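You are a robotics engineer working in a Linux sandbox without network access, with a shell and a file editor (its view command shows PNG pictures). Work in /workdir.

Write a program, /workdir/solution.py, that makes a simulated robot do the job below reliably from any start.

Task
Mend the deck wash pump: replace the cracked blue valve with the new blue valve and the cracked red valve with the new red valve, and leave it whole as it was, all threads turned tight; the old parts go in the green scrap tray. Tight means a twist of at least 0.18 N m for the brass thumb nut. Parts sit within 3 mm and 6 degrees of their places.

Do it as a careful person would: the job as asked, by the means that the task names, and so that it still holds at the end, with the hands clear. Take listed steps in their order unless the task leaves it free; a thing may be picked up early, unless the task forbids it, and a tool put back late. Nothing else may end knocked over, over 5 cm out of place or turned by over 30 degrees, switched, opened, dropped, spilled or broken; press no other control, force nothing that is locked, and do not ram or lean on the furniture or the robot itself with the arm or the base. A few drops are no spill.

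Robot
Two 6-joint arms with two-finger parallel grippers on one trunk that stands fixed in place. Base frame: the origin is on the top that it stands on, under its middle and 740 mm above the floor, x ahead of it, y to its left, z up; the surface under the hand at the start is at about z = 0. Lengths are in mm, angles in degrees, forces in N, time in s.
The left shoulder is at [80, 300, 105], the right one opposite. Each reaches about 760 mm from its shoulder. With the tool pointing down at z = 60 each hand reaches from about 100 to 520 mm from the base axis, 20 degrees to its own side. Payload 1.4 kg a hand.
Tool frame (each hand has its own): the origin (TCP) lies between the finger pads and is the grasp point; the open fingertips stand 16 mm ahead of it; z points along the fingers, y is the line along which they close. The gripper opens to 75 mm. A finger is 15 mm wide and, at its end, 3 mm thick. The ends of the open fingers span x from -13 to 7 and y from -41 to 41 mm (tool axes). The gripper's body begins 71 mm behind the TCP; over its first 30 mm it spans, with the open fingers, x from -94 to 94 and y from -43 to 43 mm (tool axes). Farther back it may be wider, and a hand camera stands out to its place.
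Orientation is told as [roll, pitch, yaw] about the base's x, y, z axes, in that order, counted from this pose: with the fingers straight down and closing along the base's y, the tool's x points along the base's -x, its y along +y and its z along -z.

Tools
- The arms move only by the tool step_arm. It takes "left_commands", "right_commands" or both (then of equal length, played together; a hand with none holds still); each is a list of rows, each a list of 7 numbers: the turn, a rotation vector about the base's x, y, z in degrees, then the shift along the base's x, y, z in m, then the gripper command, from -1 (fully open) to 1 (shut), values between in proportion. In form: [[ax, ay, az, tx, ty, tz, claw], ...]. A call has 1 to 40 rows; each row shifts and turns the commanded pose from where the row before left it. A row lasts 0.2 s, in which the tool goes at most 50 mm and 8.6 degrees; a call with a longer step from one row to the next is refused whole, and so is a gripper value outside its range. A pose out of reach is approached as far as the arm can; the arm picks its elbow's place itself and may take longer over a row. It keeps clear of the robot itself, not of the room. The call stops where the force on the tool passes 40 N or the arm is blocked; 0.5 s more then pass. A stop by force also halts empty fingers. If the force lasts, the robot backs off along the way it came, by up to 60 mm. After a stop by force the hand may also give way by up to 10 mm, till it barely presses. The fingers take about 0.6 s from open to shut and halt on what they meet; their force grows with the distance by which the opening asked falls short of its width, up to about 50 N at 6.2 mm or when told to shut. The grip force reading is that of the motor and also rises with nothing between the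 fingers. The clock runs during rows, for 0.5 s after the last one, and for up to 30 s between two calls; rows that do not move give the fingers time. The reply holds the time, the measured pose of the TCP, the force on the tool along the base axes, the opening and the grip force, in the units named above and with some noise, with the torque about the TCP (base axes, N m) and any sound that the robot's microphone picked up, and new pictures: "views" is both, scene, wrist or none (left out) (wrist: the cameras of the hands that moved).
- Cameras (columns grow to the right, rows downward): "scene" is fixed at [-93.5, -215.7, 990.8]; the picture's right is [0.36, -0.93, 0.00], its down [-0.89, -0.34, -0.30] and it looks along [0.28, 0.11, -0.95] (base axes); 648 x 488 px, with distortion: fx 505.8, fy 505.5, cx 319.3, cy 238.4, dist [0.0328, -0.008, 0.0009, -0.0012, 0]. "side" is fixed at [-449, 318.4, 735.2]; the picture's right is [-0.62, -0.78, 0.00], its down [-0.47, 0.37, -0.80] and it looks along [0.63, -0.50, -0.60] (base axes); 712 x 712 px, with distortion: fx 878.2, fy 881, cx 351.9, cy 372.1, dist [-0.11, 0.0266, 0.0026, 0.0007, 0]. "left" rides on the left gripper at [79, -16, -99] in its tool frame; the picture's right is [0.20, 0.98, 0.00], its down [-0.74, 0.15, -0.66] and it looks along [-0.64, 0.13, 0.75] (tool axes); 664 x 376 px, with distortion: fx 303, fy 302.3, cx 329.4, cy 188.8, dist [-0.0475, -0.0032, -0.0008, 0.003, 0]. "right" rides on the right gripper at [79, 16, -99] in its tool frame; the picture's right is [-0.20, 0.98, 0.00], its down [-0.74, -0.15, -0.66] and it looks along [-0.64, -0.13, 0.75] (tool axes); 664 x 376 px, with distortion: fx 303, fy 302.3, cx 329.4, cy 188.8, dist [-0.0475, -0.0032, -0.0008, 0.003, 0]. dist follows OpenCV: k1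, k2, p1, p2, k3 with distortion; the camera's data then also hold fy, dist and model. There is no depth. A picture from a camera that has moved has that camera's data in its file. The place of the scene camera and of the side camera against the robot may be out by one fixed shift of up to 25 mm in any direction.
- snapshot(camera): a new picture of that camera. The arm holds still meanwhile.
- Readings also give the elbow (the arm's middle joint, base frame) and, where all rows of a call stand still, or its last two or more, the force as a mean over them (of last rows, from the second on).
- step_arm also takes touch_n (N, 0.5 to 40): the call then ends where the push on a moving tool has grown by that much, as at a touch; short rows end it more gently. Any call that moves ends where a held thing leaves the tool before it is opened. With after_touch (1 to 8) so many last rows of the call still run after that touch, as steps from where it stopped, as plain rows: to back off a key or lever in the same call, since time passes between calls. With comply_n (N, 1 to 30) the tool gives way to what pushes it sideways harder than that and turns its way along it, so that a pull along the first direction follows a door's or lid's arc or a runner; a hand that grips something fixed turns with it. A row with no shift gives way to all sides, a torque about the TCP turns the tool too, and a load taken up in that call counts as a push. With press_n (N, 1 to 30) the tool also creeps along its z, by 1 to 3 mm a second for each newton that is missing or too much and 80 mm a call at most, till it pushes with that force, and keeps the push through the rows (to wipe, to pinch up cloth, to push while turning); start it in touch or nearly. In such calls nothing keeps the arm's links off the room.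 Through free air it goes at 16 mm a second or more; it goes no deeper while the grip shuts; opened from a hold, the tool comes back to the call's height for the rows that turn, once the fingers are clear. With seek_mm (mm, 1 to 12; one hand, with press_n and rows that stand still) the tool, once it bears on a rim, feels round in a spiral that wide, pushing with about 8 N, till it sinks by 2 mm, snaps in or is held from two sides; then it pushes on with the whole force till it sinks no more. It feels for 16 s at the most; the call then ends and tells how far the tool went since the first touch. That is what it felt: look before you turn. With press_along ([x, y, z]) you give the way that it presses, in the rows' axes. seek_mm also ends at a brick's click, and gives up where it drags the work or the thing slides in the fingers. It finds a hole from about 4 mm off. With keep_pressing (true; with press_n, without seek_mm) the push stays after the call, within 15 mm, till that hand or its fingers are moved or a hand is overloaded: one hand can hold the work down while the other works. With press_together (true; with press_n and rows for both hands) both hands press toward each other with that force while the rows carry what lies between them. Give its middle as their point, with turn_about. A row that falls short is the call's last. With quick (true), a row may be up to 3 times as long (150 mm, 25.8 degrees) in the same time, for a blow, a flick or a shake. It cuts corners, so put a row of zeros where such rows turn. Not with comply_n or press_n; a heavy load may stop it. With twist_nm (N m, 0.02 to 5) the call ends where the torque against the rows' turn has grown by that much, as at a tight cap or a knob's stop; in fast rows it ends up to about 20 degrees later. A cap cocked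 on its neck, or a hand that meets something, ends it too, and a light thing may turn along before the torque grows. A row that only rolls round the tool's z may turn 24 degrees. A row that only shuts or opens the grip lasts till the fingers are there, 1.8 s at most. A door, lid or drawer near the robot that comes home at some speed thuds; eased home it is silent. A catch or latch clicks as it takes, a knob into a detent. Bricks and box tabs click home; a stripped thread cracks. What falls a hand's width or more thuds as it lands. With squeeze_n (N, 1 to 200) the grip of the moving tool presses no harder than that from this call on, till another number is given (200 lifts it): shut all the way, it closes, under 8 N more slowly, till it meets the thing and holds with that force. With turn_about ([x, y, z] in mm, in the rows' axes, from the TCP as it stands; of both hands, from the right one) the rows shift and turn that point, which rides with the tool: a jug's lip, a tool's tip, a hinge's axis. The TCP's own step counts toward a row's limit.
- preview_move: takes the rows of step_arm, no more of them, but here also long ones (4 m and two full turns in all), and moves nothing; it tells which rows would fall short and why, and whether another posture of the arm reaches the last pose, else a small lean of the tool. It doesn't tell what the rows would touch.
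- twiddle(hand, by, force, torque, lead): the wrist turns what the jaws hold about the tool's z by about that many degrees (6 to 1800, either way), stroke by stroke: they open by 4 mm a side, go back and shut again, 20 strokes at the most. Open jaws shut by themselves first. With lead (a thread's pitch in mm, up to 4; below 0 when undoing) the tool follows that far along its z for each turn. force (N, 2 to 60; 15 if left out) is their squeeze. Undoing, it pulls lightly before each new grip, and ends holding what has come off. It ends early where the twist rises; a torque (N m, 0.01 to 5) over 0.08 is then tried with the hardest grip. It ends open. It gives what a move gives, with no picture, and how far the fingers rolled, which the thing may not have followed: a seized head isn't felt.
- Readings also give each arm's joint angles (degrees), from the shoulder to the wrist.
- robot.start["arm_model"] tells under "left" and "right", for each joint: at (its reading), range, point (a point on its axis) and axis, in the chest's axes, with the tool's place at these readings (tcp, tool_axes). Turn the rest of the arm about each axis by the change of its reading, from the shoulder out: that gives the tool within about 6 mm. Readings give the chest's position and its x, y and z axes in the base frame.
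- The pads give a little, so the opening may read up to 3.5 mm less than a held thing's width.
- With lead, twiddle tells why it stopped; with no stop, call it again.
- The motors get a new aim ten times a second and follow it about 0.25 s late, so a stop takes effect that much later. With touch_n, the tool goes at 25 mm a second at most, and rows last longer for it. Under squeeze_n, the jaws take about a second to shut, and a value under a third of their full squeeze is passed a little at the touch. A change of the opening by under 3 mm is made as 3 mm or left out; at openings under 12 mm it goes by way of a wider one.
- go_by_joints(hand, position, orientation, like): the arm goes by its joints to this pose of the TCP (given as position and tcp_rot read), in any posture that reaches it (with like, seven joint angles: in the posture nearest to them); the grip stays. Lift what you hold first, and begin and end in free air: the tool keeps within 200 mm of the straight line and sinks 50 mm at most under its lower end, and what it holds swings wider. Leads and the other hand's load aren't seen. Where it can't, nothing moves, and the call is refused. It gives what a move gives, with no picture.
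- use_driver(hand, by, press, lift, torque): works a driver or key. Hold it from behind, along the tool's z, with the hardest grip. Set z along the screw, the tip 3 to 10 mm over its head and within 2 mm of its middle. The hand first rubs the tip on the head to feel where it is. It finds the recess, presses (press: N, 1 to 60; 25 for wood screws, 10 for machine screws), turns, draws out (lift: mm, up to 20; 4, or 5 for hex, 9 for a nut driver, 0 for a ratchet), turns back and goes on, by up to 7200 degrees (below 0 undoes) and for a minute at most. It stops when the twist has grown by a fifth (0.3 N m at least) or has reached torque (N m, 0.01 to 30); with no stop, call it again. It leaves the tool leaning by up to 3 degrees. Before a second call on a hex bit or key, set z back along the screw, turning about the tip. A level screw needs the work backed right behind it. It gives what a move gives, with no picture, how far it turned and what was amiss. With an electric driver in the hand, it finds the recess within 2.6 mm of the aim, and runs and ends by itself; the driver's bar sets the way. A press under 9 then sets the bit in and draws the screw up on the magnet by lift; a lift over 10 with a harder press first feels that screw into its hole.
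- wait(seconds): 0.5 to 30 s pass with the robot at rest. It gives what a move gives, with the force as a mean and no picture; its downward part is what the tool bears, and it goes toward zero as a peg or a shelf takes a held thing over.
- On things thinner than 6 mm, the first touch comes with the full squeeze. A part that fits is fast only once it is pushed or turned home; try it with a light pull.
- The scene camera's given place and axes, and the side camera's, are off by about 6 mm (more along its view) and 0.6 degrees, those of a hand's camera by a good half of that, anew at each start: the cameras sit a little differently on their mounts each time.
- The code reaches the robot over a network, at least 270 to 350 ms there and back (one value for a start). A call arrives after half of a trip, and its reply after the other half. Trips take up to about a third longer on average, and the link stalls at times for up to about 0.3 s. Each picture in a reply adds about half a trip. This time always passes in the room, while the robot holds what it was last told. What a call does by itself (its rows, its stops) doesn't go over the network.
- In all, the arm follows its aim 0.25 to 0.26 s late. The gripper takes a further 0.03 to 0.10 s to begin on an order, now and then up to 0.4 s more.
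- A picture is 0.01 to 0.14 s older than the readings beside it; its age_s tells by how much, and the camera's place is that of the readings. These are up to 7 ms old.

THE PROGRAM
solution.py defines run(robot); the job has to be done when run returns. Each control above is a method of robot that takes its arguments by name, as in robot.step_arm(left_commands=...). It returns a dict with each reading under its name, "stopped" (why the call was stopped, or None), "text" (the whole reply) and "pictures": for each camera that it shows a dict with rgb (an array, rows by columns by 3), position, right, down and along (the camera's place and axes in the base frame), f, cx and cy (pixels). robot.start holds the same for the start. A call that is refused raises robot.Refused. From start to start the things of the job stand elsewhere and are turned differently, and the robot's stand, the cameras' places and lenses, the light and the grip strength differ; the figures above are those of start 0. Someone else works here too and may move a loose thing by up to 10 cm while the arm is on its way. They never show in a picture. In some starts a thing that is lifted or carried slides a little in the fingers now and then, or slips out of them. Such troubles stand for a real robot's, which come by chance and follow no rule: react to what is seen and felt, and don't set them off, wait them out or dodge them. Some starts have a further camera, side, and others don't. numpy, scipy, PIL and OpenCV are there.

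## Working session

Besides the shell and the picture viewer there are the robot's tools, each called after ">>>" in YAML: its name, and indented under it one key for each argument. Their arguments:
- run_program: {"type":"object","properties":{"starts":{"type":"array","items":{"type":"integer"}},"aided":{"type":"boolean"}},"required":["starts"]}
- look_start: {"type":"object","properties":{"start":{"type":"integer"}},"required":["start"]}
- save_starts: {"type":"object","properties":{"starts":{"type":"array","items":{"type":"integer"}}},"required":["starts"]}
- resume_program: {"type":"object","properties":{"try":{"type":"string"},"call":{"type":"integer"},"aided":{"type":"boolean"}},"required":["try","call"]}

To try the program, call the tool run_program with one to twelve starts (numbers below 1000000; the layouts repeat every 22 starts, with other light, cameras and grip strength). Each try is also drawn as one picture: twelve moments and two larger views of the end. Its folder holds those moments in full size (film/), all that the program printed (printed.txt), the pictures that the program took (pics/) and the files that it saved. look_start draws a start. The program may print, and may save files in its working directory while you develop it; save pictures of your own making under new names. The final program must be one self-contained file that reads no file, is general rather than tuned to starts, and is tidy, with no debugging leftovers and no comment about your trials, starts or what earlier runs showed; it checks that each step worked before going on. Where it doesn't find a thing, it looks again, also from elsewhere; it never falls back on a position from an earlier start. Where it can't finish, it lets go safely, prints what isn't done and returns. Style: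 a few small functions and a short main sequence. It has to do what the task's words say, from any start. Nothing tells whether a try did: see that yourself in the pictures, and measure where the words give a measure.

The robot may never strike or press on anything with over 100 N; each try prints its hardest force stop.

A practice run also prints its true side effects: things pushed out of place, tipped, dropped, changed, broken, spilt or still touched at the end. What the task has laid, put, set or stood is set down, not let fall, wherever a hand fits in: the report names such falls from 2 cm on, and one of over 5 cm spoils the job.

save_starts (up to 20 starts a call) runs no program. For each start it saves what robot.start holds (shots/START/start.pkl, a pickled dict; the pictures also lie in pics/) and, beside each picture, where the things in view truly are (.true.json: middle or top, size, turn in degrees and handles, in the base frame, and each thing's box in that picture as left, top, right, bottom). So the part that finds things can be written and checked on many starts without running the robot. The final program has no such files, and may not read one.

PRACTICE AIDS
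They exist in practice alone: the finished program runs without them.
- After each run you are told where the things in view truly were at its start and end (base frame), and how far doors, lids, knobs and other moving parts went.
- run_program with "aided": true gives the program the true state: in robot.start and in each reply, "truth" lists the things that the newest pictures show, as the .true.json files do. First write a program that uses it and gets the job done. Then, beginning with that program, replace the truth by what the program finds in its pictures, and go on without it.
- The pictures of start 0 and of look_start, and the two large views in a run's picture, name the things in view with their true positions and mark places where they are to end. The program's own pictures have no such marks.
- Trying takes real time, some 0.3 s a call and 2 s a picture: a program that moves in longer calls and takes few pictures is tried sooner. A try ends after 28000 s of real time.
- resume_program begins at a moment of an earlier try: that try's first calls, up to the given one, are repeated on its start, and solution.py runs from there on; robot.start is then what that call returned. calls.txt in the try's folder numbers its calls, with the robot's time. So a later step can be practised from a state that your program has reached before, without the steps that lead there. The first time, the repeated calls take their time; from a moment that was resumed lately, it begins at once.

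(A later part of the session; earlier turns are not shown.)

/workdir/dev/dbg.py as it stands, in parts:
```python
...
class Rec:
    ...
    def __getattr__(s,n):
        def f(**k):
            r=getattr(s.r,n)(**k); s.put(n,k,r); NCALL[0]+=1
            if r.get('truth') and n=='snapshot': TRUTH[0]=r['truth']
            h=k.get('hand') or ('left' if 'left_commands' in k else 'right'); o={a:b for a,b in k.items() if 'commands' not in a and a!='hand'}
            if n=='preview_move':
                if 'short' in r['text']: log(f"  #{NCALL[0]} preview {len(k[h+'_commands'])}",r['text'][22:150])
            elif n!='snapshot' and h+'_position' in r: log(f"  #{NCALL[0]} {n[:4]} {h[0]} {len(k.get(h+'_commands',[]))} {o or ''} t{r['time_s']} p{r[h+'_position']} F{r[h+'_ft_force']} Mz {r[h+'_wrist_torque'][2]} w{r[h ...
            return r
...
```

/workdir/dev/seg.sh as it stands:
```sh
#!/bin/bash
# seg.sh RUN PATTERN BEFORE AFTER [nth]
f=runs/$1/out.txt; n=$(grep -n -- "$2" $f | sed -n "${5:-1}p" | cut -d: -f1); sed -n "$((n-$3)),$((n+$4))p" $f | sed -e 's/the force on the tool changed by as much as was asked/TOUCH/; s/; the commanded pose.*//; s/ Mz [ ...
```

>>> run_program:
  starts: [110,111,112,113,114,115,117,119,120,124,126,127]
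  aided: true

```text
start 110: the program ran to its end; ended at 1154 s after 526 calls; force stops 0; side effects: none; picture: runs/032_start110/film.png
truly, at the start (base frame, mm): deck wash pump middle [199.0, -50.0, 65.0], turned -107.0 degrees; new blue valve middle [1.0, -126.0, 13.0], turned -89.0 degrees; new red valve middle [63.0, -74.0, 13.0], turned -58.0 degrees; black pump head middle [201.0, -50.0, 120.0], turned -107.0 degrees; brass thumb nut middle [218.0, 5.0, 130.0], turned -107.0 degrees; brass thumb nut middle [184.0, -106.0, 130.0], turned -107.0 degrees; green scrap tray top [241.0, -246.0, 4.0], turned 109.0 degrees; green scrap tray middle [241.0, -246.0, 13.0], turned -71.0 degrees; pump leaflet middle [467.0, -85.0, 133.0], turned -75.0 degrees; brown plug middle [342.0, -523.0, 7.0], turned 0.0 degrees; purple plug middle [256.0, -523.0, 7.0], turned 0.0 degrees; orange plug middle [299.0, -547.0, 7.0], turned 0.0 degrees; grey plug middle [213.0, -547.0, 7.0], turned 0.0 degrees
truly, at the end (base frame, mm): deck wash pump middle [199.0, -50.0, 65.0], turned -107.0 degrees; new blue valve middle [207.0, -29.0, 102.0], turned -167.0 degrees; black pump head middle [200.0, -51.0, 120.0], turned -107.0 degrees; brass thumb nut middle [218.0, 5.0, 130.0], turned -166.0 degrees; brass thumb nut middle [184.0, -106.0, 130.0], turned -132.0 degrees; cracked blue valve middle [237.0, -225.0, 17.0], turned -151.0 degrees; cracked red valve middle [247.0, -268.0, 17.0], turned 120.0 degrees; green scrap tray top [241.0, -246.0, 4.0], turned 109.0 degrees; green scrap tray middle [241.0, -246.0, 13.0], turned -71.0 degrees; purple plug middle [256.0, -523.0, 7.0], turned 0.0 degrees; grey plug middle [213.0, -547.0, 7.0], turned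 0.0 degrees; brown plug middle [342.0, -523.0, 7.0], turned 0.0 degrees; orange plug middle [299.0, -547.0, 7.0], turned 0.0 degrees; pump leaflet middle [467.0, -85.0, 133.0], turned -75.0 degrees
done

start 111: the program ran to its end; ended at 985 s after 492 calls; force stops 0; side effects: none; picture: runs/032_start111/film.png
truly, at the start (base frame, mm): deck wash pump middle [164.0, -21.0, 65.0], turned -89.0 degrees; new blue valve middle [55.0, -108.0, 13.0], turned -88.0 degrees; new red valve middle [166.0, -163.0, 13.0], turned -82.0 degrees; black pump head middle [166.0, -21.0, 120.0], turned -89.0 degrees; brass thumb nut middle [165.0, 37.0, 130.0], turned -89.0 degrees; brass thumb nut middle [168.0, -79.0, 130.0], turned -89.0 degrees; green scrap tray top [203.0, -257.0, 4.0], turned 86.0 degrees; green scrap tray middle [203.0, -257.0, 13.0], turned -94.0 degrees; brown plug middle [342.0, -523.0, 7.0], turned 0.0 degrees; purple plug middle [256.0, -523.0, 7.0], turned 0.0 degrees; orange plug middle [299.0, -547.0, 7.0], turned 0.0 degrees; pump leaflet middle [497.0, -9.0, 133.0], turned -94.0 degrees; grey plug middle [213.0, -547.0, 7.0], turned 0.0 degrees
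truly, at the end (base frame, mm): deck wash pump middle [164.0, -20.0, 65.0], turned -89.0 degrees; new red valve middle [167.0, -42.0, 102.0], turned 34.0 degrees; black pump head middle [167.0, -20.0, 120.0], turned -90.0 degrees; brass thumb nut middle [166.0, 38.0, 130.0], turned -141.0 degrees; brass thumb nut middle [167.0, -78.0, 130.0], turned -88.0 degrees; cracked blue valve middle [205.0, -225.0, 17.0], turned -104.0 degrees; cracked red valve middle [202.0, -275.0, 17.0], turned -89.0 degrees; green scrap tray top [203.0, -257.0, 4.0], turned 86.0 degrees; green scrap tray middle [203.0, -257.0, 13.0], turned -94.0 degrees; purple plug middle [256.0, -523.0, 7.0], turned 0.0 degrees; grey plug middle [213.0, -547.0, 7.0], turned 0.0 degrees; brown plug middle [342.0, -523.0, 7.0], turned 0.0 degrees; orange plug middle [299.0, -547.0, 7.0], turned 0.0 degrees; pump leaflet middle [497.0, -9.0, 133.0], turned -94.0 degrees
done

start 112: the program ran to its end; ended at 1003 s after 487 calls; force stops 0; side effects: none; picture: runs/032_start112/film.png
truly, at the start (base frame, mm): deck wash pump middle [165.0, -8.0, 65.0], turned -108.0 degrees; new blue valve middle [6.0, -152.0, 13.0], turned -59.0 degrees; new red valve middle [94.0, -155.0, 13.0], turned -72.0 degrees; black pump head middle [168.0, -9.0, 120.0], turned -108.0 degrees; brass thumb nut middle [185.0, 46.0, 130.0], turned -108.0 degrees; brass thumb nut middle [150.0, -64.0, 130.0], turned -108.0 degrees; green scrap tray top [181.0, -183.0, 4.0], turned 90.0 degrees; green scrap tray middle [181.0, -183.0, 13.0], turned -90.0 degrees; pump leaflet middle [402.0, -96.0, 133.0], turned -78.0 degrees; brown plug middle [292.0, -523.0, 7.0], turned 0.0 degrees; purple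 plug middle [206.0, -523.0, 7.0], turned 0.0 degrees; orange plug middle [249.0, -547.0, 7.0], turned 0.0 degrees; grey plug middle [163.0, -547.0, 7.0], turned 0.0 degrees
truly, at the end (base frame, mm): deck wash pump middle [165.0, -8.0, 65.0], turned -108.0 degrees; new blue valve middle [174.0, 12.0, 102.0], turned -167.0 degrees; new red valve middle [160.0, -31.0, 102.0], turned -162.0 degrees; black pump head middle [166.0, -8.0, 120.0], turned -108.0 degrees; brass thumb nut middle [185.0, 46.0, 130.0], turned -169.0 degrees; brass thumb nut middle [149.0, -64.0, 130.0], turned -158.0 degrees; cracked blue valve middle [185.0, -160.0, 17.0], turned -167.0 degrees; cracked red valve middle [182.0, -200.0, 17.0], turned -90.0 degrees; green scrap tray top [181.0, -183.0, 4.0], turned 90.0 degrees; green scrap tray middle [181.0, -183.0, 13.0], turned -90.0 degrees; pump leaflet middle [402.0, -96.0, 133.0], turned -78.0 degrees; purple plug middle [206.0, -523.0, 7.0], turned 0.0 degrees; brown plug middle [292.0, -523.0, 7.0], turned 0.0 degrees; orange plug middle [249.0, -547.0, 7.0], turned 0.0 degrees; grey plug middle [163.0, -547.0, 7.0], turned 0.0 degrees
done

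start 113: the program ran to its end; ended at 1015 s after 479 calls; force stops 0; side effects: none; picture: runs/032_start113/film.png
truly, at the start (base frame, mm): deck wash pump middle [145.0, -24.0, 65.0], turned -103.0 degrees; new blue valve middle [30.0, -169.0, 13.0], turned -84.0 degrees; new red valve middle [125.0, -158.0, 13.0], turned -57.0 degrees; black pump head middle [148.0, -24.0, 120.0], turned -103.0 degrees; brass thumb nut middle [160.0, 32.0, 130.0], turned -103.0 degrees; brass thumb nut middle [135.0, -81.0, 130.0], turned -103.0 degrees; green scrap tray top [233.0, -264.0, 4.0], turned 107.0 degrees; green scrap tray middle [233.0, -264.0, 13.0], turned -73.0 degrees; pump leaflet middle [475.0, -155.0, 133.0], turned -86.0 degrees; brown plug middle [342.0, -523.0, 7.0], turned 0.0 degrees; purple plug middle [256.0, -523.0, 7.0], turned 0.0 degrees; orange plug middle [299.0, -547.0, 7.0], turned 0.0 degrees; grey plug middle [213.0, -547.0, 7.0], turned 0.0 degrees
truly, at the end (base frame, mm): deck wash pump middle [145.0, -24.0, 65.0], turned -103.0 degrees; new red valve middle [142.0, -47.0, 102.0], turned 9.0 degrees; black pump head middle [148.0, -24.0, 120.0], turned -103.0 degrees; brass thumb nut middle [161.0, 32.0, 130.0], turned -156.0 degrees; brass thumb nut middle [135.0, -81.0, 130.0], turned -128.0 degrees; cracked blue valve middle [241.0, -295.0, 17.0], turned 105.0 degrees; cracked red valve middle [226.0, -240.0, 17.0], turned -90.0 degrees; green scrap tray top [233.0, -264.0, 4.0], turned 107.0 degrees; green scrap tray middle [233.0, -264.0, 13.0], turned -73.0 degrees; purple plug middle [256.0, -523.0, 7.0], turned 0.0 degrees; pump leaflet middle [475.0, -155.0, 133.0], turned -86.0 degrees;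 grey plug middle [213.0, -547.0, 7.0], turned 0.0 degrees; brown plug middle [342.0, -523.0, 7.0], turned 0.0 degrees; orange plug middle [299.0, -547.0, 7.0], turned 0.0 degrees
done

start 114: the program ran to its end; ended at 1108 s after 554 calls; force stops 0; side effects: none; picture: runs/032_start114/film.png
truly, at the start (base frame, mm): deck wash pump middle [168.0, -39.0, 65.0], turned -84.0 degrees; new blue valve middle [176.0, -230.0, 13.0], turned -76.0 degrees; new red valve middle [127.0, -169.0, 13.0], turned -83.0 degrees; black pump head middle [170.0, -39.0, 120.0], turned -84.0 degrees; brass thumb nut middle [165.0, 19.0, 130.0], turned -84.0 degrees; brass thumb nut middle [176.0, -96.0, 130.0], turned -84.0 degrees; green scrap tray top [296.0, -231.0, 4.0], turned 86.0 degrees; green scrap tray middle [296.0, -231.0, 13.0], turned -94.0 degrees; brown plug middle [342.0, -523.0, 7.0], turned 0.0 degrees; purple plug middle [256.0, -523.0, 7.0], turned 0.0 degrees; orange plug middle [299.0, -547.0, 7.0], turned 0.0 degrees; pump leaflet middle [501.0, -89.0, 133.0], turned -99.0 degrees; grey plug middle [213.0, -547.0, 7.0], turned 0.0 degrees
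truly, at the end (base frame, mm): deck wash pump middle [168.0, -39.0, 65.0], turned -86.0 degrees; new blue valve middle [168.0, -17.0, 102.0], turned 32.0 degrees; new red valve middle [172.0, -62.0, 102.0], turned 88.0 degrees; black pump head middle [170.0, -39.0, 120.0], turned -86.0 degrees; brass thumb nut middle [166.0, 19.0, 130.0], turned -144.0 degrees; brass thumb nut middle [174.0, -97.0, 130.0], turned 58.0 degrees; cracked blue valve middle [304.0, -211.0, 17.0], turned -179.0 degrees; cracked red valve middle [300.0, -255.0, 17.0], turned -179.0 degrees; green scrap tray top [296.0, -231.0, 4.0], turned 86.0 degrees; green scrap tray middle [296.0, -231.0, 13.0], turned -94.0 degrees; purple plug middle [256.0, -523.0, 7.0], turned 0.0 degrees; grey plug middle [213.0, -547.0, 7.0], turned 0.0 degrees; brown plug middle [342.0, -523.0, 7.0], turned 0.0 degrees; orange plug middle [299.0, -547.0, 7.0], turned 0.0 degrees; pump leaflet middle [501.0, -89.0, 133.0], turned -99.0 degrees
done

start 115: the program ran to its end; ended at 1045 s after 515 calls; force stops 0; side effects: none; picture: runs/032_start115/film.png
truly, at the start (base frame, mm): deck wash pump middle [159.0, 18.0, 65.0], turned -108.0 degrees; new blue valve middle [51.0, -96.0, 13.0], turned -57.0 degrees; new red valve middle [100.0, -109.0, 13.0], turned -71.0 degrees; black pump head middle [161.0, 17.0, 120.0], turned -108.0 degrees; brass thumb nut middle [179.0, 72.0, 130.0], turned -108.0 degrees; brass thumb nut middle [143.0, -38.0, 130.0], turned -108.0 degrees; green scrap tray top [227.0, -192.0, 4.0], turned 86.0 degrees; green scrap tray middle [227.0, -192.0, 13.0], turned -94.0 degrees; brown plug middle [342.0, -523.0, 7.0], turned 0.0 degrees; pump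 leaflet middle [446.0, 58.0, 133.0], turned -87.0 degrees; purple plug middle [256.0, -523.0, 7.0], turned 0.0 degrees; orange plug middle [299.0, -547.0, 7.0], turned 0.0 degrees; grey plug middle [213.0, -547.0, 7.0], turned 0.0 degrees
truly, at the end (base frame, mm): deck wash pump middle [159.0, 18.0, 65.0], turned -109.0 degrees; new blue valve middle [168.0, 39.0, 102.0], turned 72.0 degrees; black pump head middle [160.0, 17.0, 120.0], turned -109.0 degrees; brass thumb nut middle [179.0, 72.0, 130.0], turned -156.0 degrees; brass thumb nut middle [142.0, -38.0, 130.0], turned -145.0 degrees; cracked blue valve middle [231.0, -166.0, 17.0], turned -104.0 degrees; cracked red valve middle [226.0, -210.0, 17.0], turned -89.0 degrees; green scrap tray top [227.0, -192.0, 4.0], turned 86.0 degrees; green scrap tray middle [227.0, -192.0, 13.0], turned -94.0 degrees; purple plug middle [256.0, -523.0, 7.0], turned 0.0 degrees; grey plug middle [213.0, -547.0, 7.0], turned 0.0 degrees; brown plug middle [342.0, -523.0, 7.0], turned 0.0 degrees; orange plug middle [299.0, -547.0, 7.0], turned 0.0 degrees; pump leaflet middle [446.0, 58.0, 133.0], turned -87.0 degrees
done

start 117: the program ran to its end; ended at 1060 s after 489 calls; force stops 0; side effects: none; picture: runs/032_start117/film.png
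truly, at the start (base frame, mm): deck wash pump middle [159.0, -32.0, 65.0], turned -96.0 degrees; new blue valve middle [10.0, -167.0, 13.0], turned -105.0 degrees; new red valve middle [95.0, -164.0, 13.0], turned -67.0 degrees; black pump head middle [162.0, -32.0, 120.0], turned -96.0 degrees; brass thumb nut middle [168.0, 26.0, 130.0], turned -96.0 degrees; brass thumb nut middle [156.0, -90.0, 130.0], turned -96.0 degrees; green scrap tray top [217.0, -227.0, 4.0], turned 70.0 degrees; green scrap tray middle [217.0, -227.0, 13.0], turned -110.0 degrees; brown plug middle [342.0, -523.0, 7.0], turned 0.0 degrees; purple plug middle [256.0, -523.0, 7.0], turned 0.0 degrees; orange plug middle [299.0, -547.0, 7.0], turned 0.0 degrees; pump leaflet middle [445.0, -44.0, 133.0], turned -87.0 degrees; grey plug middle [213.0, -547.0, 7.0], turned 0.0 degrees
truly, at the end (base frame, mm): deck wash pump middle [159.0, -32.0, 65.0], turned -97.0 degrees; new blue valve middle [164.0, -9.0, 102.0], turned 69.0 degrees; black pump head middle [161.0, -32.0, 120.0], turned -97.0 degrees; brass thumb nut middle [168.0, 25.0, 130.0], turned -162.0 degrees; brass thumb nut middle [155.0, -90.0, 130.0], turned -138.0 degrees; cracked blue valve middle [213.0, -244.0, 17.0], turned -105.0 degrees; cracked red valve middle [227.0, -201.0, 17.0], turned -105.0 degrees; green scrap tray top [217.0, -227.0, 4.0], turned 70.0 degrees; green scrap tray middle [217.0, -227.0, 13.0], turned -110.0 degrees; purple plug middle [256.0, -523.0, 7.0], turned 0.0 degrees; grey plug middle [213.0, -547.0, 7.0], turned 0.0 degrees; brown plug middle [342.0, -523.0, 7.0], turned 0.0 degrees; orange plug middle [299.0, -547.0, 7.0], turned 0.0 degrees; pump leaflet middle [445.0, -44.0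, 133.0], turned -87.0 degrees
done

start 119: the program ran to its end; ended at 953 s after 470 calls; force stops 0; side effects: none; picture: runs/032_start119/film.png
truly, at the start (base frame, mm): deck wash pump middle [162.0, -13.0, 65.0], turned -93.0 degrees; new blue valve middle [6.0, -154.0, 13.0], turned -103.0 degrees; new red valve middle [118.0, -123.0, 13.0], turned -70.0 degrees; black pump head middle [165.0, -13.0, 120.0], turned -93.0 degrees; brass thumb nut middle [167.0, 45.0, 130.0], turned -93.0 degrees; brass thumb nut middle [162.0, -71.0, 130.0], turned -93.0 degrees; green scrap tray top [217.0, -203.0, 4.0], turned 108.0 degrees; green scrap tray middle [217.0, -203.0, 13.0], turned -72.0 degrees; brown plug middle [292.0, -523.0, 7.0], turned 0.0 degrees; pump leaflet middle [455.0, 53.0, 133.0], turned -95.0 degrees; purple plug middle [206.0, -523.0, 7.0], turned 0.0 degrees
truly, at the end (base frame, mm): deck wash pump middle [163.0, -13.0, 65.0], turned -94.0 degrees; new blue valve middle [166.0, 10.0, 102.0], turned -33.0 degrees; new red valve middle [164.0, -36.0, 102.0], turned -146.0 degrees; black pump head middle [164.0, -13.0, 120.0], turned -94.0 degrees; brass thumb nut middle [169.0, 45.0, 130.0], turned -159.0 degrees; brass thumb nut middle [161.0, -71.0, 130.0], turned -109.0 degrees; cracked blue valve middle [208.0, -177.0, 17.0], turned -74.0 degrees; cracked red valve middle [224.0, -220.0, 17.0], turned -74.0 degrees; green scrap tray top [217.0, -203.0, 4.0], turned 108.0 degrees; green scrap tray middle [217.0, -203.0, 13.0], turned -72.0 degrees; purple plug middle [206.0, -523.0, 7.0], turned 0.0 degrees; brown plug middle [292.0, -523.0, 7.0], turned 0.0 degrees; orange plug middle [249.0, -547.0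, 7.0], turned 0.0 degrees; grey plug middle [163.0, -547.0, 7.0], turned 0.0 degrees; pump leaflet middle [455.0, 53.0, 133.0], turned -95.0 degrees
done

start 120: the program ran to its end; ended at 1022 s after 481 calls; force stops 0; side effects: none; picture: runs/032_start120/film.png
truly, at the start (base frame, mm): deck wash pump middle [176.0, 17.0, 65.0], turned -123.0 degrees; new blue valve middle [-5.0, -163.0, 13.0], turned -90.0 degrees; new red valve middle [69.0, -124.0, 13.0], turned -57.0 degrees; black pump head middle [178.0, 15.0, 120.0], turned -123.0 degrees; brass thumb nut middle [210.0, 64.0, 130.0], turned -123.0 degrees; brass thumb nut middle [146.0, -33.0, 130.0], turned -123.0 degrees; green scrap tray top [254.0, -235.0, 4.0], turned 93.0 degrees; green scrap tray middle [254.0, -235.0, 13.0], turned -87.0 degrees; pump leaflet middle [454.0, -143.0, 133.0], turned -100.0 degrees; brown plug middle [342.0, -523.0, 7.0], turned 0.0 degrees; purple plug middle [256.0, -523.0, 7.0], turned 0.0 degrees; orange plug middle [299.0, -547.0, 7.0], turned 0.0 degrees; grey plug middle [213.0, -547.0, 7.0], turned 0.0 degrees
truly, at the end (base frame, mm): deck wash pump middle [176.0, 16.0, 65.0], turned -124.0 degrees; new blue valve middle [191.0, 34.0, 102.0], turned -77.0 degrees; new red valve middle [166.0, -5.0, 102.0], turned -4.0 degrees; black pump head middle [177.0, 15.0, 120.0], turned -124.0 degrees; brass thumb nut middle [211.0, 63.0, 130.0], turned -163.0 degrees; brass thumb nut middle [146.0, -33.0, 130.0], turned -144.0 degrees; cracked blue valve middle [257.0, -214.0, 17.0], turned -165.0 degrees; cracked red valve middle [257.0, -255.0, 17.0], turned -90.0 degrees; green scrap tray top [254.0, -235.0, 4.0],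 turned 93.0 degrees; green scrap tray middle [254.0, -235.0, 13.0], turned -87.0 degrees; purple plug middle [256.0, -523.0, 7.0], turned 0.0 degrees; pump leaflet middle [454.0, -143.0, 133.0], turned -100.0 degrees; grey plug middle [213.0, -547.0, 7.0], turned 0.0 degrees; brown plug middle [342.0, -523.0, 7.0], turned 0.0 degrees; orange plug middle [299.0, -547.0, 7.0], turned 0.0 degrees
done

start 124: the program ran to its end; ended at 1050 s after 516 calls; force stops 0; side effects: none; picture: runs/032_start124/film.png
truly, at the start (base frame, mm): deck wash pump middle [147.0, -15.0, 65.0], turned -74.0 degrees; new blue valve middle [81.0, -139.0, 13.0], turned -86.0 degrees; new red valve middle [108.0, -183.0, 13.0], turned -91.0 degrees; black pump head middle [149.0, -14.0, 120.0], turned -74.0 degrees; brass thumb nut middle [133.0, 42.0, 130.0], turned -74.0 degrees; brass thumb nut middle [165.0, -70.0, 130.0], turned -74.0 degrees; green scrap tray top [243.0, -200.0, 4.0], turned 89.0 degrees; green scrap tray middle [243.0, -200.0, 13.0], turned -91.0 degrees; pump leaflet middle [439.0, -100.0, 133.0], turned -93.0 degrees; brown plug middle [342.0, -523.0, 7.0], turned 0.0 degrees; purple plug middle [256.0, -523.0, 7.0], turned 0.0 degrees; orange plug middle [299.0, -547.0, 7.0], turned 0.0 degrees; grey plug middle [213.0, -547.0, 7.0], turned 0.0 degrees
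truly, at the end (base frame, mm): deck wash pump middle [146.0, -15.0, 65.0], turned -76.0 degrees; new blue valve middle [143.0, 7.0, 102.0], turned -142.0 degrees; new red valve middle [154.0, -37.0, 102.0], turned 41.0 degrees; black pump head middle [148.0, -15.0, 120.0], turned -76.0 degrees; brass thumb nut middle [134.0, 42.0, 130.0], turned -136.0 degrees; brass thumb nut middle [288.0, -73.0, 8.0], turned 141.0 degrees; cracked blue valve middle [247.0, -181.0, 17.0], turned -180.0 degrees; cracked red valve middle [246.0, -218.0, 17.0], turned -89.0 degrees; green scrap tray top [243.0, -200.0, 4.0], turned 89.0 degrees; green scrap tray middle [243.0, -200.0, 13.0], turned -91.0 degrees; purple plug middle [256.0, -523.0, 7.0], turned 0.0 degrees; pump leaflet middle [439.0, -100.0, 133.0], turned -93.0 degrees; grey plug middle [213.0, -547.0, 7.0], turned 0.0 degrees; brown plug middle [342.0, -523.0, 7.0], turned 0.0 degrees; orange plug middle [299.0, -547.0, 7.0], turned 0.0 degrees
FAILED step 11  in persist
  File "h_job", line 385, in fasten
  File "h_job", line 287, in start_thread
<run_path>.Trouble: the right hand finds no way to the stud

start 126: the program ran to its end; ended at 1137 s after 533 calls; force stops 0; side effects: none; picture: runs/032_start126/film.png
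truly, at the start (base frame, mm): deck wash pump middle [173.0, -3.0, 65.0], turned -71.0 degrees; new blue valve middle [-22.0, -182.0, 13.0], turned -124.0 degrees; new red valve middle [68.0, -149.0, 13.0], turned -94.0 degrees; black pump head middle [175.0, -3.0, 120.0], turned -71.0 degrees; brass thumb nut middle [157.0, 52.0, 130.0], turned -71.0 degrees; brass thumb nut middle [194.0, -58.0, 130.0], turned -71.0 degrees; green scrap tray top [206.0, -212.0, 4.0], turned 96.0 degrees; pump leaflet middle [482.0, -110.0, 133.0], turned -87.0 degrees; green scrap tray middle [206.0, -212.0, 13.0], turned -84.0 degrees; brown plug middle [342.0, -523.0, 7.0], turned 0.0 degrees; purple plug middle [256.0, -523.0, 7.0], turned 0.0 degrees; orange plug middle [299.0, -547.0, 7.0], turned 0.0 degrees; grey plug middle [213.0, -547.0, 7.0], turned 0.0 degrees
truly, at the end (base frame, mm): deck wash pump middle [173.0, -3.0, 65.0], turned -72.0 degrees; new blue valve middle [168.0, 19.0, 102.0], turned -88.0 degrees; new red valve middle [182.0, -24.0, 102.0], turned -14.0 degrees; black pump head middle [175.0, -2.0, 120.0], turned -72.0 degrees; brass thumb nut middle [157.0, 53.0, 130.0], turned -131.0 degrees; brass thumb nut middle [194.0, -57.0, 130.0], turned -100.0 degrees; cracked blue valve middle [203.0, -189.0, 17.0], turned -89.0 degrees; cracked red valve middle [211.0, -228.0, 17.0], turned -89.0 degrees; green scrap tray top [206.0, -212.0, 4.0], turned 96.0 degrees; green scrap tray middle [206.0, -212.0, 13.0], turned -84.0 degrees; purple plug middle [256.0, -523.0, 7.0], turned 0.0 degrees; grey plug middle [213.0, -547.0, 7.0], turned 0.0 degrees; brown plug middle [342.0, -523.0, 7.0], turned 0.0 degrees; orange plug middle [299.0, -547.0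, 7.0], turned 0.0 degrees; pump leaflet middle [482.0, -110.0, 133.0], turned -87.0 degrees
done

start 127: the program ran to its end; ended at 1479 s after 730 calls; force stops 0; side effects: none; picture: runs/032_start127/film.png
truly, at the start (base frame, mm): deck wash pump middle [140.0, -38.0, 65.0], turned -107.0 degrees; new blue valve middle [-70.0, -85.0, 13.0], turned -118.0 degrees; new red valve middle [30.0, -135.0, 13.0], turned -92.0 degrees; black pump head middle [142.0, -38.0, 120.0], turned -107.0 degrees; brass thumb nut middle [159.0, 17.0, 130.0], turned -107.0 degrees; brass thumb nut middle [126.0, -94.0, 130.0], turned -107.0 degrees; green scrap tray top [204.0, -217.0, 4.0], turned 84.0 degrees; green scrap tray middle [204.0, -217.0, 13.0], turned -96.0 degrees; pump leaflet middle [447.0, 47.0, 133.0], turned -111.0 degrees; brown plug middle [292.0, -523.0, 7.0], turned 0.0 degrees; orange plug middle [249.0, -547.0, 7.0], turned 0.0 degrees; purple plug middle [206.0, -523.0, 7.0], turned 0.0 degrees; grey plug middle [163.0, -547.0, 7.0], turned 0.0 degrees
truly, at the end (base frame, mm): deck wash pump middle [140.0, -22.0, 65.0], turned -173.0 degrees; new blue valve middle [163.0, -21.0, 103.0], turned 67.0 degrees; new red valve middle [104.0, -45.0, 110.0], turned 73.0 degrees; black pump head middle [261.0, 169.0, 20.0], turned -60.0 degrees; brass thumb nut middle [118.0, 112.0, 8.0], turned -155.0 degrees; brass thumb nut middle [313.0, -298.0, 8.0], turned 48.0 degrees; cracked blue valve middle [212.0, -195.0, 17.0], turned 180.0 degrees; cracked red valve middle [203.0, -234.0, 17.0], turned -90.0 degrees; green scrap tray top [204.0, -217.0, 4.0], turned 84.0 degrees; green scrap tray middle [204.0, -217.0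, 13.0], turned -96.0 degrees; purple plug middle [206.0, -523.0, 7.0], turned 0.0 degrees; brown plug middle [292.0, -523.0, 7.0], turned 0.0 degrees; orange plug middle [249.0, -547.0, 7.0], turned 0.0 degrees; grey plug middle [163.0, -547.0, 7.0], turned 0.0 degrees; pump leaflet middle [461.0, 38.0, 133.0], turned -107.0 degrees
FAILED step 9  File "g_bench", line 172, in see_pump
  File "g_bench", line 377, in calibrate
<run_path>.Trouble: the left hand's camera does not make out the pump
```

```bash
cd /workdir; cat > dev/troubles.sh <<'EOF'
#!/bin/bash
for d in "$@"; do echo "$(basename $d): $(grep -E '^(TROUBLE|STEP)' $d/out.txt | awk '/^STEP/{s=$2;next}{sub(/^TROUBLE /,""); gsub(/the /,""); k=s":"substr($0,1,50); if(k==p){printf "+"}else{printf " |%s",k}; p=k}')"; done
EOF
bash dev/troubles.sh runs/032_*; W=200 bash dev/seg.sh 032_start124 "finds no way" 5 0 1 | cut -c1-190
```

```text
032_start110:  |8:new red valve is not where it was++
032_start111: 
032_start112: 
032_start113: 
032_start114:  |2:thumb nut has left fingers |3:thumb nut has left fingers
032_start115:  |9:pump head is not between fingers+
032_start117:  |9:pump head is not where it was
032_start119: 
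032_start120: 
032_start124:  |4:pump head has left fingers+ |6:new blue valve has left fingers |10:thumb nut is not where it was |11:right hand finds no way to stud+++++++++++
032_start126:  |6:new blue valve is not where it was++
032_start127:  |9:left hand's camera does not make out pump+ |9:pump is not where it was |9:left hand's camera does not make out pump++ |9:pump head is not where it was |9:left hand's camera does not make out pump++++
[d170 #505] thumb nut 0.42 33 col 0.89 t0 d [-1.8  -0.99 -0.24] true [294.0, -69.0, 8.0] y159 t0 err [-1.5 -0.7 -2. ]
  #506 step r 3 {'touch_n': 8} t1032.1 p[295.7, -73.9, 20.5] F[1.2, 1.0, -1.0] w41.8 
grasp miss [-0.23  0.32 -0.09  1.1   0.43  0.65] lean [-0. -0.] lift 105
  #507 step r 1 {'squeeze_n': 25} t1034.0 p[295.9, -73.7, 20.9] F[-0.5, 0.1, -0.2] w26.9 
  #508 step r 16  t1038.0 p[295.9, -75.0, 121.2] F[-0.7, -0.8, -2.2] w26.9 
TROUBLE the right hand finds no way to the stud
```

View /workdir/runs/032_start127/film.png

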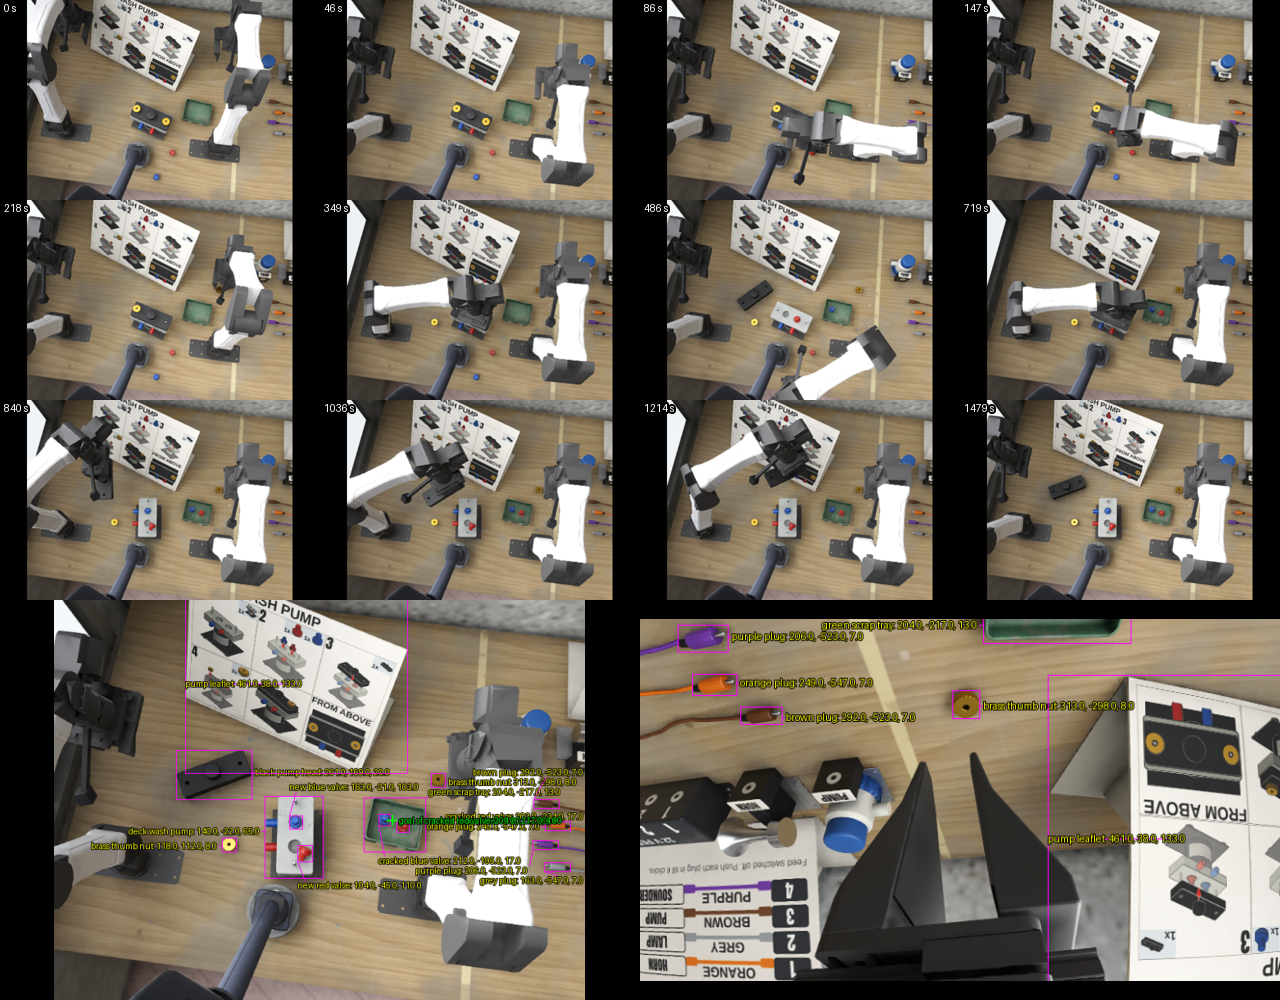

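```bash
cd /workdir; grep -n "^STEP 9" runs/032_start127/out.txt; W=175 bash dev/seg.sh 032_start127 "^STEP 9" -18 48 | cut -c1-175
```

```text
320:STEP 9 mount pump headdev/seg.sh: line 3: n--18: arithmetic syntax error in expression (error token is "18")
```

```bash
cd /workdir; sed -n 336,366p runs/032_start127/out.txt | sed -e 's/the force on the tool changed by as much as was asked/TOUCH/; s/; the commanded pose.*//; s/ Mz [-0-9.]*//' | cut -c1-165
```

```text
  #314 step l 2 {'touch_n': 8} t671.0 p[224.7, 130.7, 42.1] F[0.3, -0.6, 0.4] w51.5 
grasp miss [ 0.14 -0.17  0.17  0.17  0.52  0.6 ] lean [12. -0.] lift 135
  #315 step l 1 {'squeeze_n': 45} t672.5 p[225.1, 131.1, 42.0] F[0.6, -0.5, -0.7] w32.8 
  #316 step l 19  t677.1 p[222.4, 132.0, 176.5] F[0.4, 1.0, -3.0] w32.8 
[d085 #317] pump head 0.63 104 col 0.99 t0 d [-0.24 -0.12  0.27] true [228.0, 129.0, 155.0] y-45 t0 err [ 1.1  0.3 -2.2]
  #319 step l 10  t681.8 p[143.1, -30.6, 185.1] F[-0.7, 1.8, -3.8] w32.8 
  #320 step l 2 {'touch_n': 10} t683.0 p[142.9, -30.4, 186.4] F[0.0, 2.1, -2.4] w32.8 
[d086 #321] pump left 0.54 17 [-0.02 -0.01 -0.07 -0.13  0.1   0.01]
[d087 #321] pump head 0.62 103 col 0.99 t0 d [ 0.89  0.02 -0.17] true [144.0, -38.0, 161.0] y-107 t0 err [ 2.3 -0.2 -0.5]
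line up pump head [ 0.18  0.08  0.3  -0.47  1.03  7.49]
  #322 step l 2 {'touch_n': 10} t685.4 p[142.0, -29.9, 179.9] F[0.9, -1.8, -0.5] w32.8 
  #323 step l 2 {'touch_n': 10} t686.6 p[142.3, -29.7, 178.5] F[0.3, -1.4, -0.7] w32.8 
  #324 step l 2 {'touch_n': 10} t687.9 p[140.8, -30.8, 178.7] F[0.5, -1.4, -1.0] w32.8 
[d088 #325] pump left 0.54 19 [-0.01  0.02 -0.04  0.28  0.29 -0.01]
[d089 #325] pump head 0.63 105 col 0.99 t0 d [ 0.15  0.2  -0.02] true [142.0, -38.0, 153.0] y-107 t0 err [ 2.4 -0.2 -0.3]
line up pump head [ 0.    0.15 -0.28 -0.04 -0.77 -0.31]
  #326 step l 2 {'touch_n': 10} t690.0 p[141.0, -30.7, 179.0] F[-0.7, 1.7, -3.1] w32.8 
  #327 step l 2 {'touch_n': 10} t691.2 p[141.0, -30.7, 179.1] F[-0.4, -0.2, -2.1] w32.8 
  #328 step l 2 {'touch_n': 10} t692.5 p[142.1, -32.4, 180.4] F[1.0, 0.8, -2.0] w32.8 
[d090 #329] pump left 0.54 25 [-0.25 -0.04 -0.19  0.16 -0.71 -0.17]
[d091 #329] pump head 0.63 105 col 0.99 t0 d [-0.23 -0.16  0.13] true [143.0, -40.0, 155.0] y-107 t0 err [ 2.5 -0.  -0.5]
line up pump head [ 0.25 -0.24  0.07  1.53  0.26  1.66]
  #330 step l 2 {'touch_n': 10} t694.6 p[142.0, -30.3, 178.4] F[1.1, -1.2, -1.4] w32.8 
  #331 step l 2 {'touch_n': 10} t696.0 p[142.8, -30.2, 178.2] F[0.1, -1.6, -0.9] w32.8 
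  #332 step l 2 {'touch_n': 10} t697.2 p[142.5, -31.3, 179.1] F[-0.4, 0.4, -2.5] w32.8 
[d092 #333] pump left 0.48 23 [-0.16 -0.03 -0.23 -0.22 -0.17 -0.06]
[d093 #333] pump head 0.63 105 col 0.98 t0 d [-0.13  0.17 -0.08] true [143.0, -39.0, 154.0] y-107 t0 err [ 2.9  0.2 -0.8]
line up pump head [-0.06 -0.03  0.26  0.45  0.4   0.28]
  #334 step l 17 {'touch_n': 6} t701.1 p[141.9, -32.0, 159.5] F[0.3, 2.7, -1.0] w32.8 stopped in row 10 (left hand): TOUCH
fit in pump head [-0.24  0.27  0.03  0.76 -0.05 13.53]
  #335 step l 3 {'press_n': 8, 'seek_mm': 4, 'press_along': [0, 0, -1]} t718.5 p[140.4, -31.6, 155.3] F[-0.1, 5.8, 6.3] w32.8 the left tool went since the first touc
```

```bash
cd /workdir; sed -n 366,384p runs/032_start127/out.txt | sed -e 's/the force on the tool changed by as much as was asked/TOUCH/; s/; the commanded pose.*//; s/ Mz [-0-9.]*//' | cut -c1-330; grep -h "^fit in pump" runs/032*/out.txt runs/029*/out.txt | cut -c1-70
```

```text
  #335 step l 3 {'press_n': 8, 'seek_mm': 4, 'press_along': [0, 0, -1]} t718.5 p[140.4, -31.6, 155.3] F[-0.1, 5.8, 6.3] w32.8 the left tool went since the first touch: [0.0, 1.4, -2.8]
sought pump head [-0.26  3.36  0.04 -1.38 -1.62  9.43]
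  #336 step l 4  t720.2 p[137.9, -48.9, 167.5] F[0.7, 1.0, -22.1] w32.8 
[d094 #337] pump left 0.15 4 [ 0.08 -0.07  0.07 -0.87 -2.04  0.04]
  #338 step l 5  t722.7 p[138.4, -49.3, 191.6] F[-0.6, 1.8, -21.2] w32.8 
  #340 step l 6  t725.4 p[128.5, 5.7, 209.6] F[0.6, -2.8, -19.0] w32.8 
[d095 #341] pump left 0.85 9 [ 5.01  1.87 32.08  1.73  6.58 10.53]
  #343 step l 7  t730.8 p[144.3, -22.3, 198.2] F[-0.3, 2.7, -22.5] w32.8 
[d096 #344] pump left 0.30 13 [ -1.02   4.23 -17.45  92.93 -56.02 -11.29]
  #346 step l 16  t738.0 p[126.7, -20.7, 208.0] F[-0.1, 1.2, -3.4] w32.6 
[d097 #347] pump left 0.17 10 [ -0.35   0.02  -5.83 190.88 -44.04 -17.51]
  #349 step l 7  t743.5 p[130.1, 5.6, 208.8] F[-0.7, -1.0, -1.3] w32.6 
[d098 #350] pump left 0.50 71 [ -1.61   1.46  -4.82 -72.35 -83.54  26.04]
  #352 step l 8  t748.9 p[214.0, 59.7, 197.3] F[0.1, -0.5, -1.0] w32.6 
[d099 #353] pump left 0.14 4 [ -0.55   2.26   7.    45.87 -12.45  -5.51]
  #355 step l 16  t756.3 p[190.8, 47.2, 200.5] F[1.6, -1.4, -1.3] w32.6 
[d100 #356] pump left 0.13 17 [-1.61  1.42  1.14 56.59 14.86  7.59]
  #358 step l 7  t762.0 p[189.6, 76.0, 207.9] F[0.1, -0.3, -2.7] w32.6 
[d101 #359] pump left 0.10 14 [-0.54 -0.19  5.77 11.8   3.64 10.34]
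fit in pump head [ 0.09 -0.25 -0.05  0.3  -0.09 -0.24]
fit in pump head [ 0.23 -0.38 -0.13 -0.45 -0.55 -0.31]
fit in pump head [ 0.71 -0.26 -0.05 -0.5  -0.12  0.01]
fit in pump head [-0.58  0.04 -0.05 -0.2  -0.19  0.13]
fit in pump head [ 0.1  -0.29  0.24  0.46  0.28  0.  ]
fit in pump head [ 0.24 -0.36  0.18 -0.29  0.2  27.15]
fit in pump head [-0.01  0.33  0.23 -0.43  0.05 -0.69]
fit in pump head [-0.13 -0.05 -0.27  0.12 -0.71 -0.16]
fit in pump head [ 0.39 -0.06 -0.23 -0.49  0.21 -0.59]
fit in pump head [ 0.11  0.08  0.13 -0.01  0.09  0.27]
fit in pump head [-0.37 -0.76 -0.05 -0.71 -0.29 -0.29]
fit in pump head [-0.24  0.27  0.03  0.76 -0.05 13.53]
fit in pump head [ 0.25 -0.36 -0.16  0.45  0.17 13.94]
fit in pump head [-0.09 -0.34  0.15 -1.09 -0.43 -0.05]
fit in pump head [-0.19 -0.17  0.14 -0.6  -0.69  1.02]
fit in pump head [ 0.37  0.04  0.18  0.03 -0.4  -0.13]
fit in pump head [ 0.13 -0.51 -0.11  0.8  -0.25 -0.09]
fit in pump head [ 0.15 -0.19  0.09 -0.5  -0.34  0.04]
fit in pump head [ 0.05 -0.45  0.17 -0.53 -0.7  11.39]
```

```bash
cd /workdir; for f in runs/032*/out.txt runs/029*/out.txt runs/023*/out.txt runs/031*/out.txt; do grep -B1 -A4 -E "^fit in .* +[0-9]?[2-9]\.[0-9]+ ?\]$|^fit in .* 1[0-9]\.[0-9]+ ?\]$" $f | grep -v "^\[d" | grep -v "^--" | sed -e 's/the force on the tool changed by as much as was asked/TOUCH/; s/; the commanded pose.*//; s/ Mz [-0-9.]*//; s/{.press_n.*}/seek/; s/the [a-z]* tool went since the first touch//; s/stopped in row.*: //' | cut -c1-120 | awk -v f=${f:5:12} '/fit in/{printf "%s ",f} /fit in|sought/{print;next} /TOUCH|seek/{print}' ; done | head -50
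```

```text
  #343 step r 9 {'touch_n': 6} t693.8 p[176.3, -75.1, 129.7] F[-2.6, -1.7, -0.6] w12.5 TOUCH
032_start114 fit in new red valve [ 0.24  0.17  0.39 -1.27 -0.05  8.71]
  #344 step r 3 seek t696.3 p[176.1, -75.2, 121.9] F[0.0, -0.5, 2.2] w12.5 : [0.2, -0.1, -6.5] | it sank and bears again
sought new red valve [-0.14  0.76  0.65 -1.34 -0.09  1.02]
  #355 step l 17 {'touch_n': 6} t713.1 p[172.8, 39.7, 165.2] F[0.7, 1.6, -1.1] w32.4 TOUCH
032_start115 fit in pump head [ 0.24 -0.36  0.18 -0.29  0.2  27.15]
  #356 step l 3 seek t717.0 p[173.8, 38.6, 136.7] F[-0.4, 0.0, 1.3] w32.4 : [0.9, -0.7, -27.7] | it sank and bears again
sought pump head [ 1.26 -1.03 -0.34  0.6   1.88 -0.9 ]
  #269 step r 9 {'touch_n': 6} t620.0 p[168.0, 11.8, 133.6] F[0.3, -1.7, 0.1] w12.6 TOUCH
032_start126 fit in new blue valve [ 0.17 -0.53  0.08  0.94  0.72  7.16]
  #270 step r 3 seek t623.4 p[167.5, 11.6, 125.2] F[0.6, -2.7, 1.6] w12.6 : [-0.1, -0.3, -8.1] | it sank and bears again
sought new blue valve [ 0.25 -1.85  0.29  1.42  1.54 -0.95]
  #290 step r 9 {'touch_n': 6} t617.9 p[127.2, -59.0, 134.9] F[-1.1, -1.0, 1.0] w12.7 TOUCH
032_start127 fit in new red valve [ 0.21 -0.49 -0.13  0.21 -0.1   4.73]
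  #291 step r 3 seek t635.5 p[125.2, -59.3, 133.5] F[0.6, 0.6, 9.2] w12.7 : [0.1, -0.7, -0.6]
sought new red valve [-0.67 -1.65  0.    0.09  1.03  3.37]
  #334 step l 17 {'touch_n': 6} t701.1 p[141.9, -32.0, 159.5] F[0.3, 2.7, -1.0] w32.8 TOUCH
032_start127 fit in pump head [-0.24  0.27  0.03  0.76 -0.05 13.53]
  #335 step l 3 seek t718.5 p[140.4, -31.6, 155.3] F[-0.1, 5.8, 6.3] w32.8 : [0.0, 1.4, -2.8]
sought pump head [-0.26  3.36  0.04 -1.38 -1.62  9.43]
  #319 step l 17 {'touch_n': 6} t689.8 p[142.0, -51.2, 164.7] F[-0.5, 1.8, -1.8] w32.5 TOUCH
029_start19/ fit in pump head [ 0.25 -0.36 -0.16  0.45  0.17 13.94]
  #320 step l 3 seek t708.0 p[142.2, -51.5, 149.8] F[-0.2, -1.3, 8.5] w32.5 : [-0.3, -0.5, -0.2]
sought pump head [ 0.29 -0.77  0.14  0.83  0.41 -1.06]
  #339 step r 9 {'touch_n': 6} t679.8 p[177.5, -19.6, 131.9] F[-1.3, -1.6, 0.1] w12.5 TOUCH
029_start57/ fit in new blue valve [ 0.01  0.33 -0.02 -1.63 -0.3   4.5 ]
  #340 step r 3 seek t683.9 p[177.7, -20.3, 123.2] F[0.7, -1.1, 4.4] w12.5 : [0.2, -0.5, -8.0] | it sank and bears again
sought new blue valve [ 0.23  0.93 -0.08 -1.27 -0.62 -4.12]
  #331 step l 17 {'touch_n': 6} t699.8 p[165.8, -11.8, 155.2] F[-0.7, 1.7, -3.0] w32.6 TOUCH
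029_start87/ fit in pump head [ 0.05 -0.45  0.17 -0.53 -0.7  11.39]
  #332 step l 3 seek t709.8 p[163.9, -12.8, 146.3] F[-1.1, 1.6, -1.3] w32.6 : [-1.3, -0.9, -8.9] | it sank and bears aga
sought pump head [ 1.47  0.37 -0.7   0.16 -1.72  2.41]
  #348 step r 13 {'touch_n': 6} t670.1 p[146.4, -32.4, 123.1] F[-0.3, -1.5, -0.5] w12.4 TOUCH
023_start15/ fit in new red valve [-0.01  0.01 -0.24 -0.78  0.22  2.16]
  #203 step r 9 {'touch_n': 6} t437.6 p[186.1, -22.3, 133.8] F[0.7, 0.2, 0.2] w12.7 TOUCH
023_start8/o fit in new blue valve [ 0.09  0.22 -0.17 -0.66  0.19 10.66]
  #204 step r 3 seek t440.2 p[186.6, -23.2, 125.3] F[-0.5, -0.5, 3.4] w12.7 : [0.4, 0.2, -7.5] | it sank and bears again
  #216 step r 9 {'touch_n': 6} t456.3 p[186.1, -22.0, 133.9] F[0.4, -1.5, -0.1] w12.7 TOUCH
023_start8/o fit in new blue valve [-0.46 -0.31 -0.09 -0.16 -0.11 10.87]
  #217 step r 3 seek t459.0 p[185.8, -23.1, 125.1] F[-0.1, -0.8, 3.5] w12.7 : [0.1, -0.7, -8.2] | it sank and bears agai
  #229 step r 9 {'touch_n': 6} t475.2 p[186.3, -22.1, 133.7] F[-0.6, -0.1, 0.1] w12.7 TOUCH
023_start8/o fit in new blue valve [ 0.04  0.04 -0.15 -0.24  0.56 10.92]
  #230 step r 3 seek t477.9 p[186.3, -23.3, 124.9] F[0.1, -0.7, 3.9] w12.7 : [0.1, -0.1, -7.6] | it sank and bears again
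  #241 step r 9 {'touch_n': 6} t492.5 p[185.9, -20.7, 134.9] F[-0.9, -2.9, -0.7] w12.7 TOUCH
023_start8/o fit in new blue valve [-0.4  -0.24  0.14  1.08 -0.2  12.59]
  #242 step r 3 seek t496.0 p[185.7, -23.3, 124.9] F[0.9, 0.7, 3.4] w12.7 : [0.1, -1.7, -9.1] | it sank and bears again,
  #258 step r 9 {'touch_n': 6} t516.8 p[186.7, -23.0, 132.3] F[0.5, -1.0, -2.0] w12.7 TOUCH
023_start8/o fit in new blue valve [ 0.36  0.03 -0.03 -1.24  0.82  9.42]
  #259 step r 3 seek t534.6 p[186.7, -23.2, 123.8] F[-0.4, -2.5, 7.9] w12.7 : [0.0, -0.1, -0.4]
sought new blue valve [-0.13 -1.27  0.64 -0.84  0.73  1.15]
```

```bash
cd /workdir; grep -E "^fitted|new red valve.*true" runs/032_start127/out.txt | tail -3 | cut -c1-170; for s in 17 20; do grep -E "pump head .* t180 err" runs/031_start$s/out.txt | sort -k6 -n -r | awk '{print $1,$5,$6,$8}' | head -3; done; ls runs/031_start17/film | tail -3
```

```text
[d079 #289] new red valve 0.16 11 col 0.58 t0 d [-0.25 -0.04 -4.22] true [138.0, -56.0, 122.0] y-148 t1 err [ 0.8 -4.4 -5.3]
[d081 #294] new red valve 0.23 17 col 0.81 t0 d [-0.57 -0.37 -0.  ] true [132.0, -67.0, 105.0] y-179 t68 err [ 6.   6.3 -2.5]
fitted new red valve [   0.     -0.   -166.41    0.52   -0.43   -0.  ]
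[d070 0.33 50 0.81
[d112 0.22 45 0.80
[d091 0.21 42 0.89
[d117 0.28 53 0.76
[d081 0.23 51 0.82
[d099 0.25 45 0.78
09_495s.png
10_658s.png
11_703s.png
```

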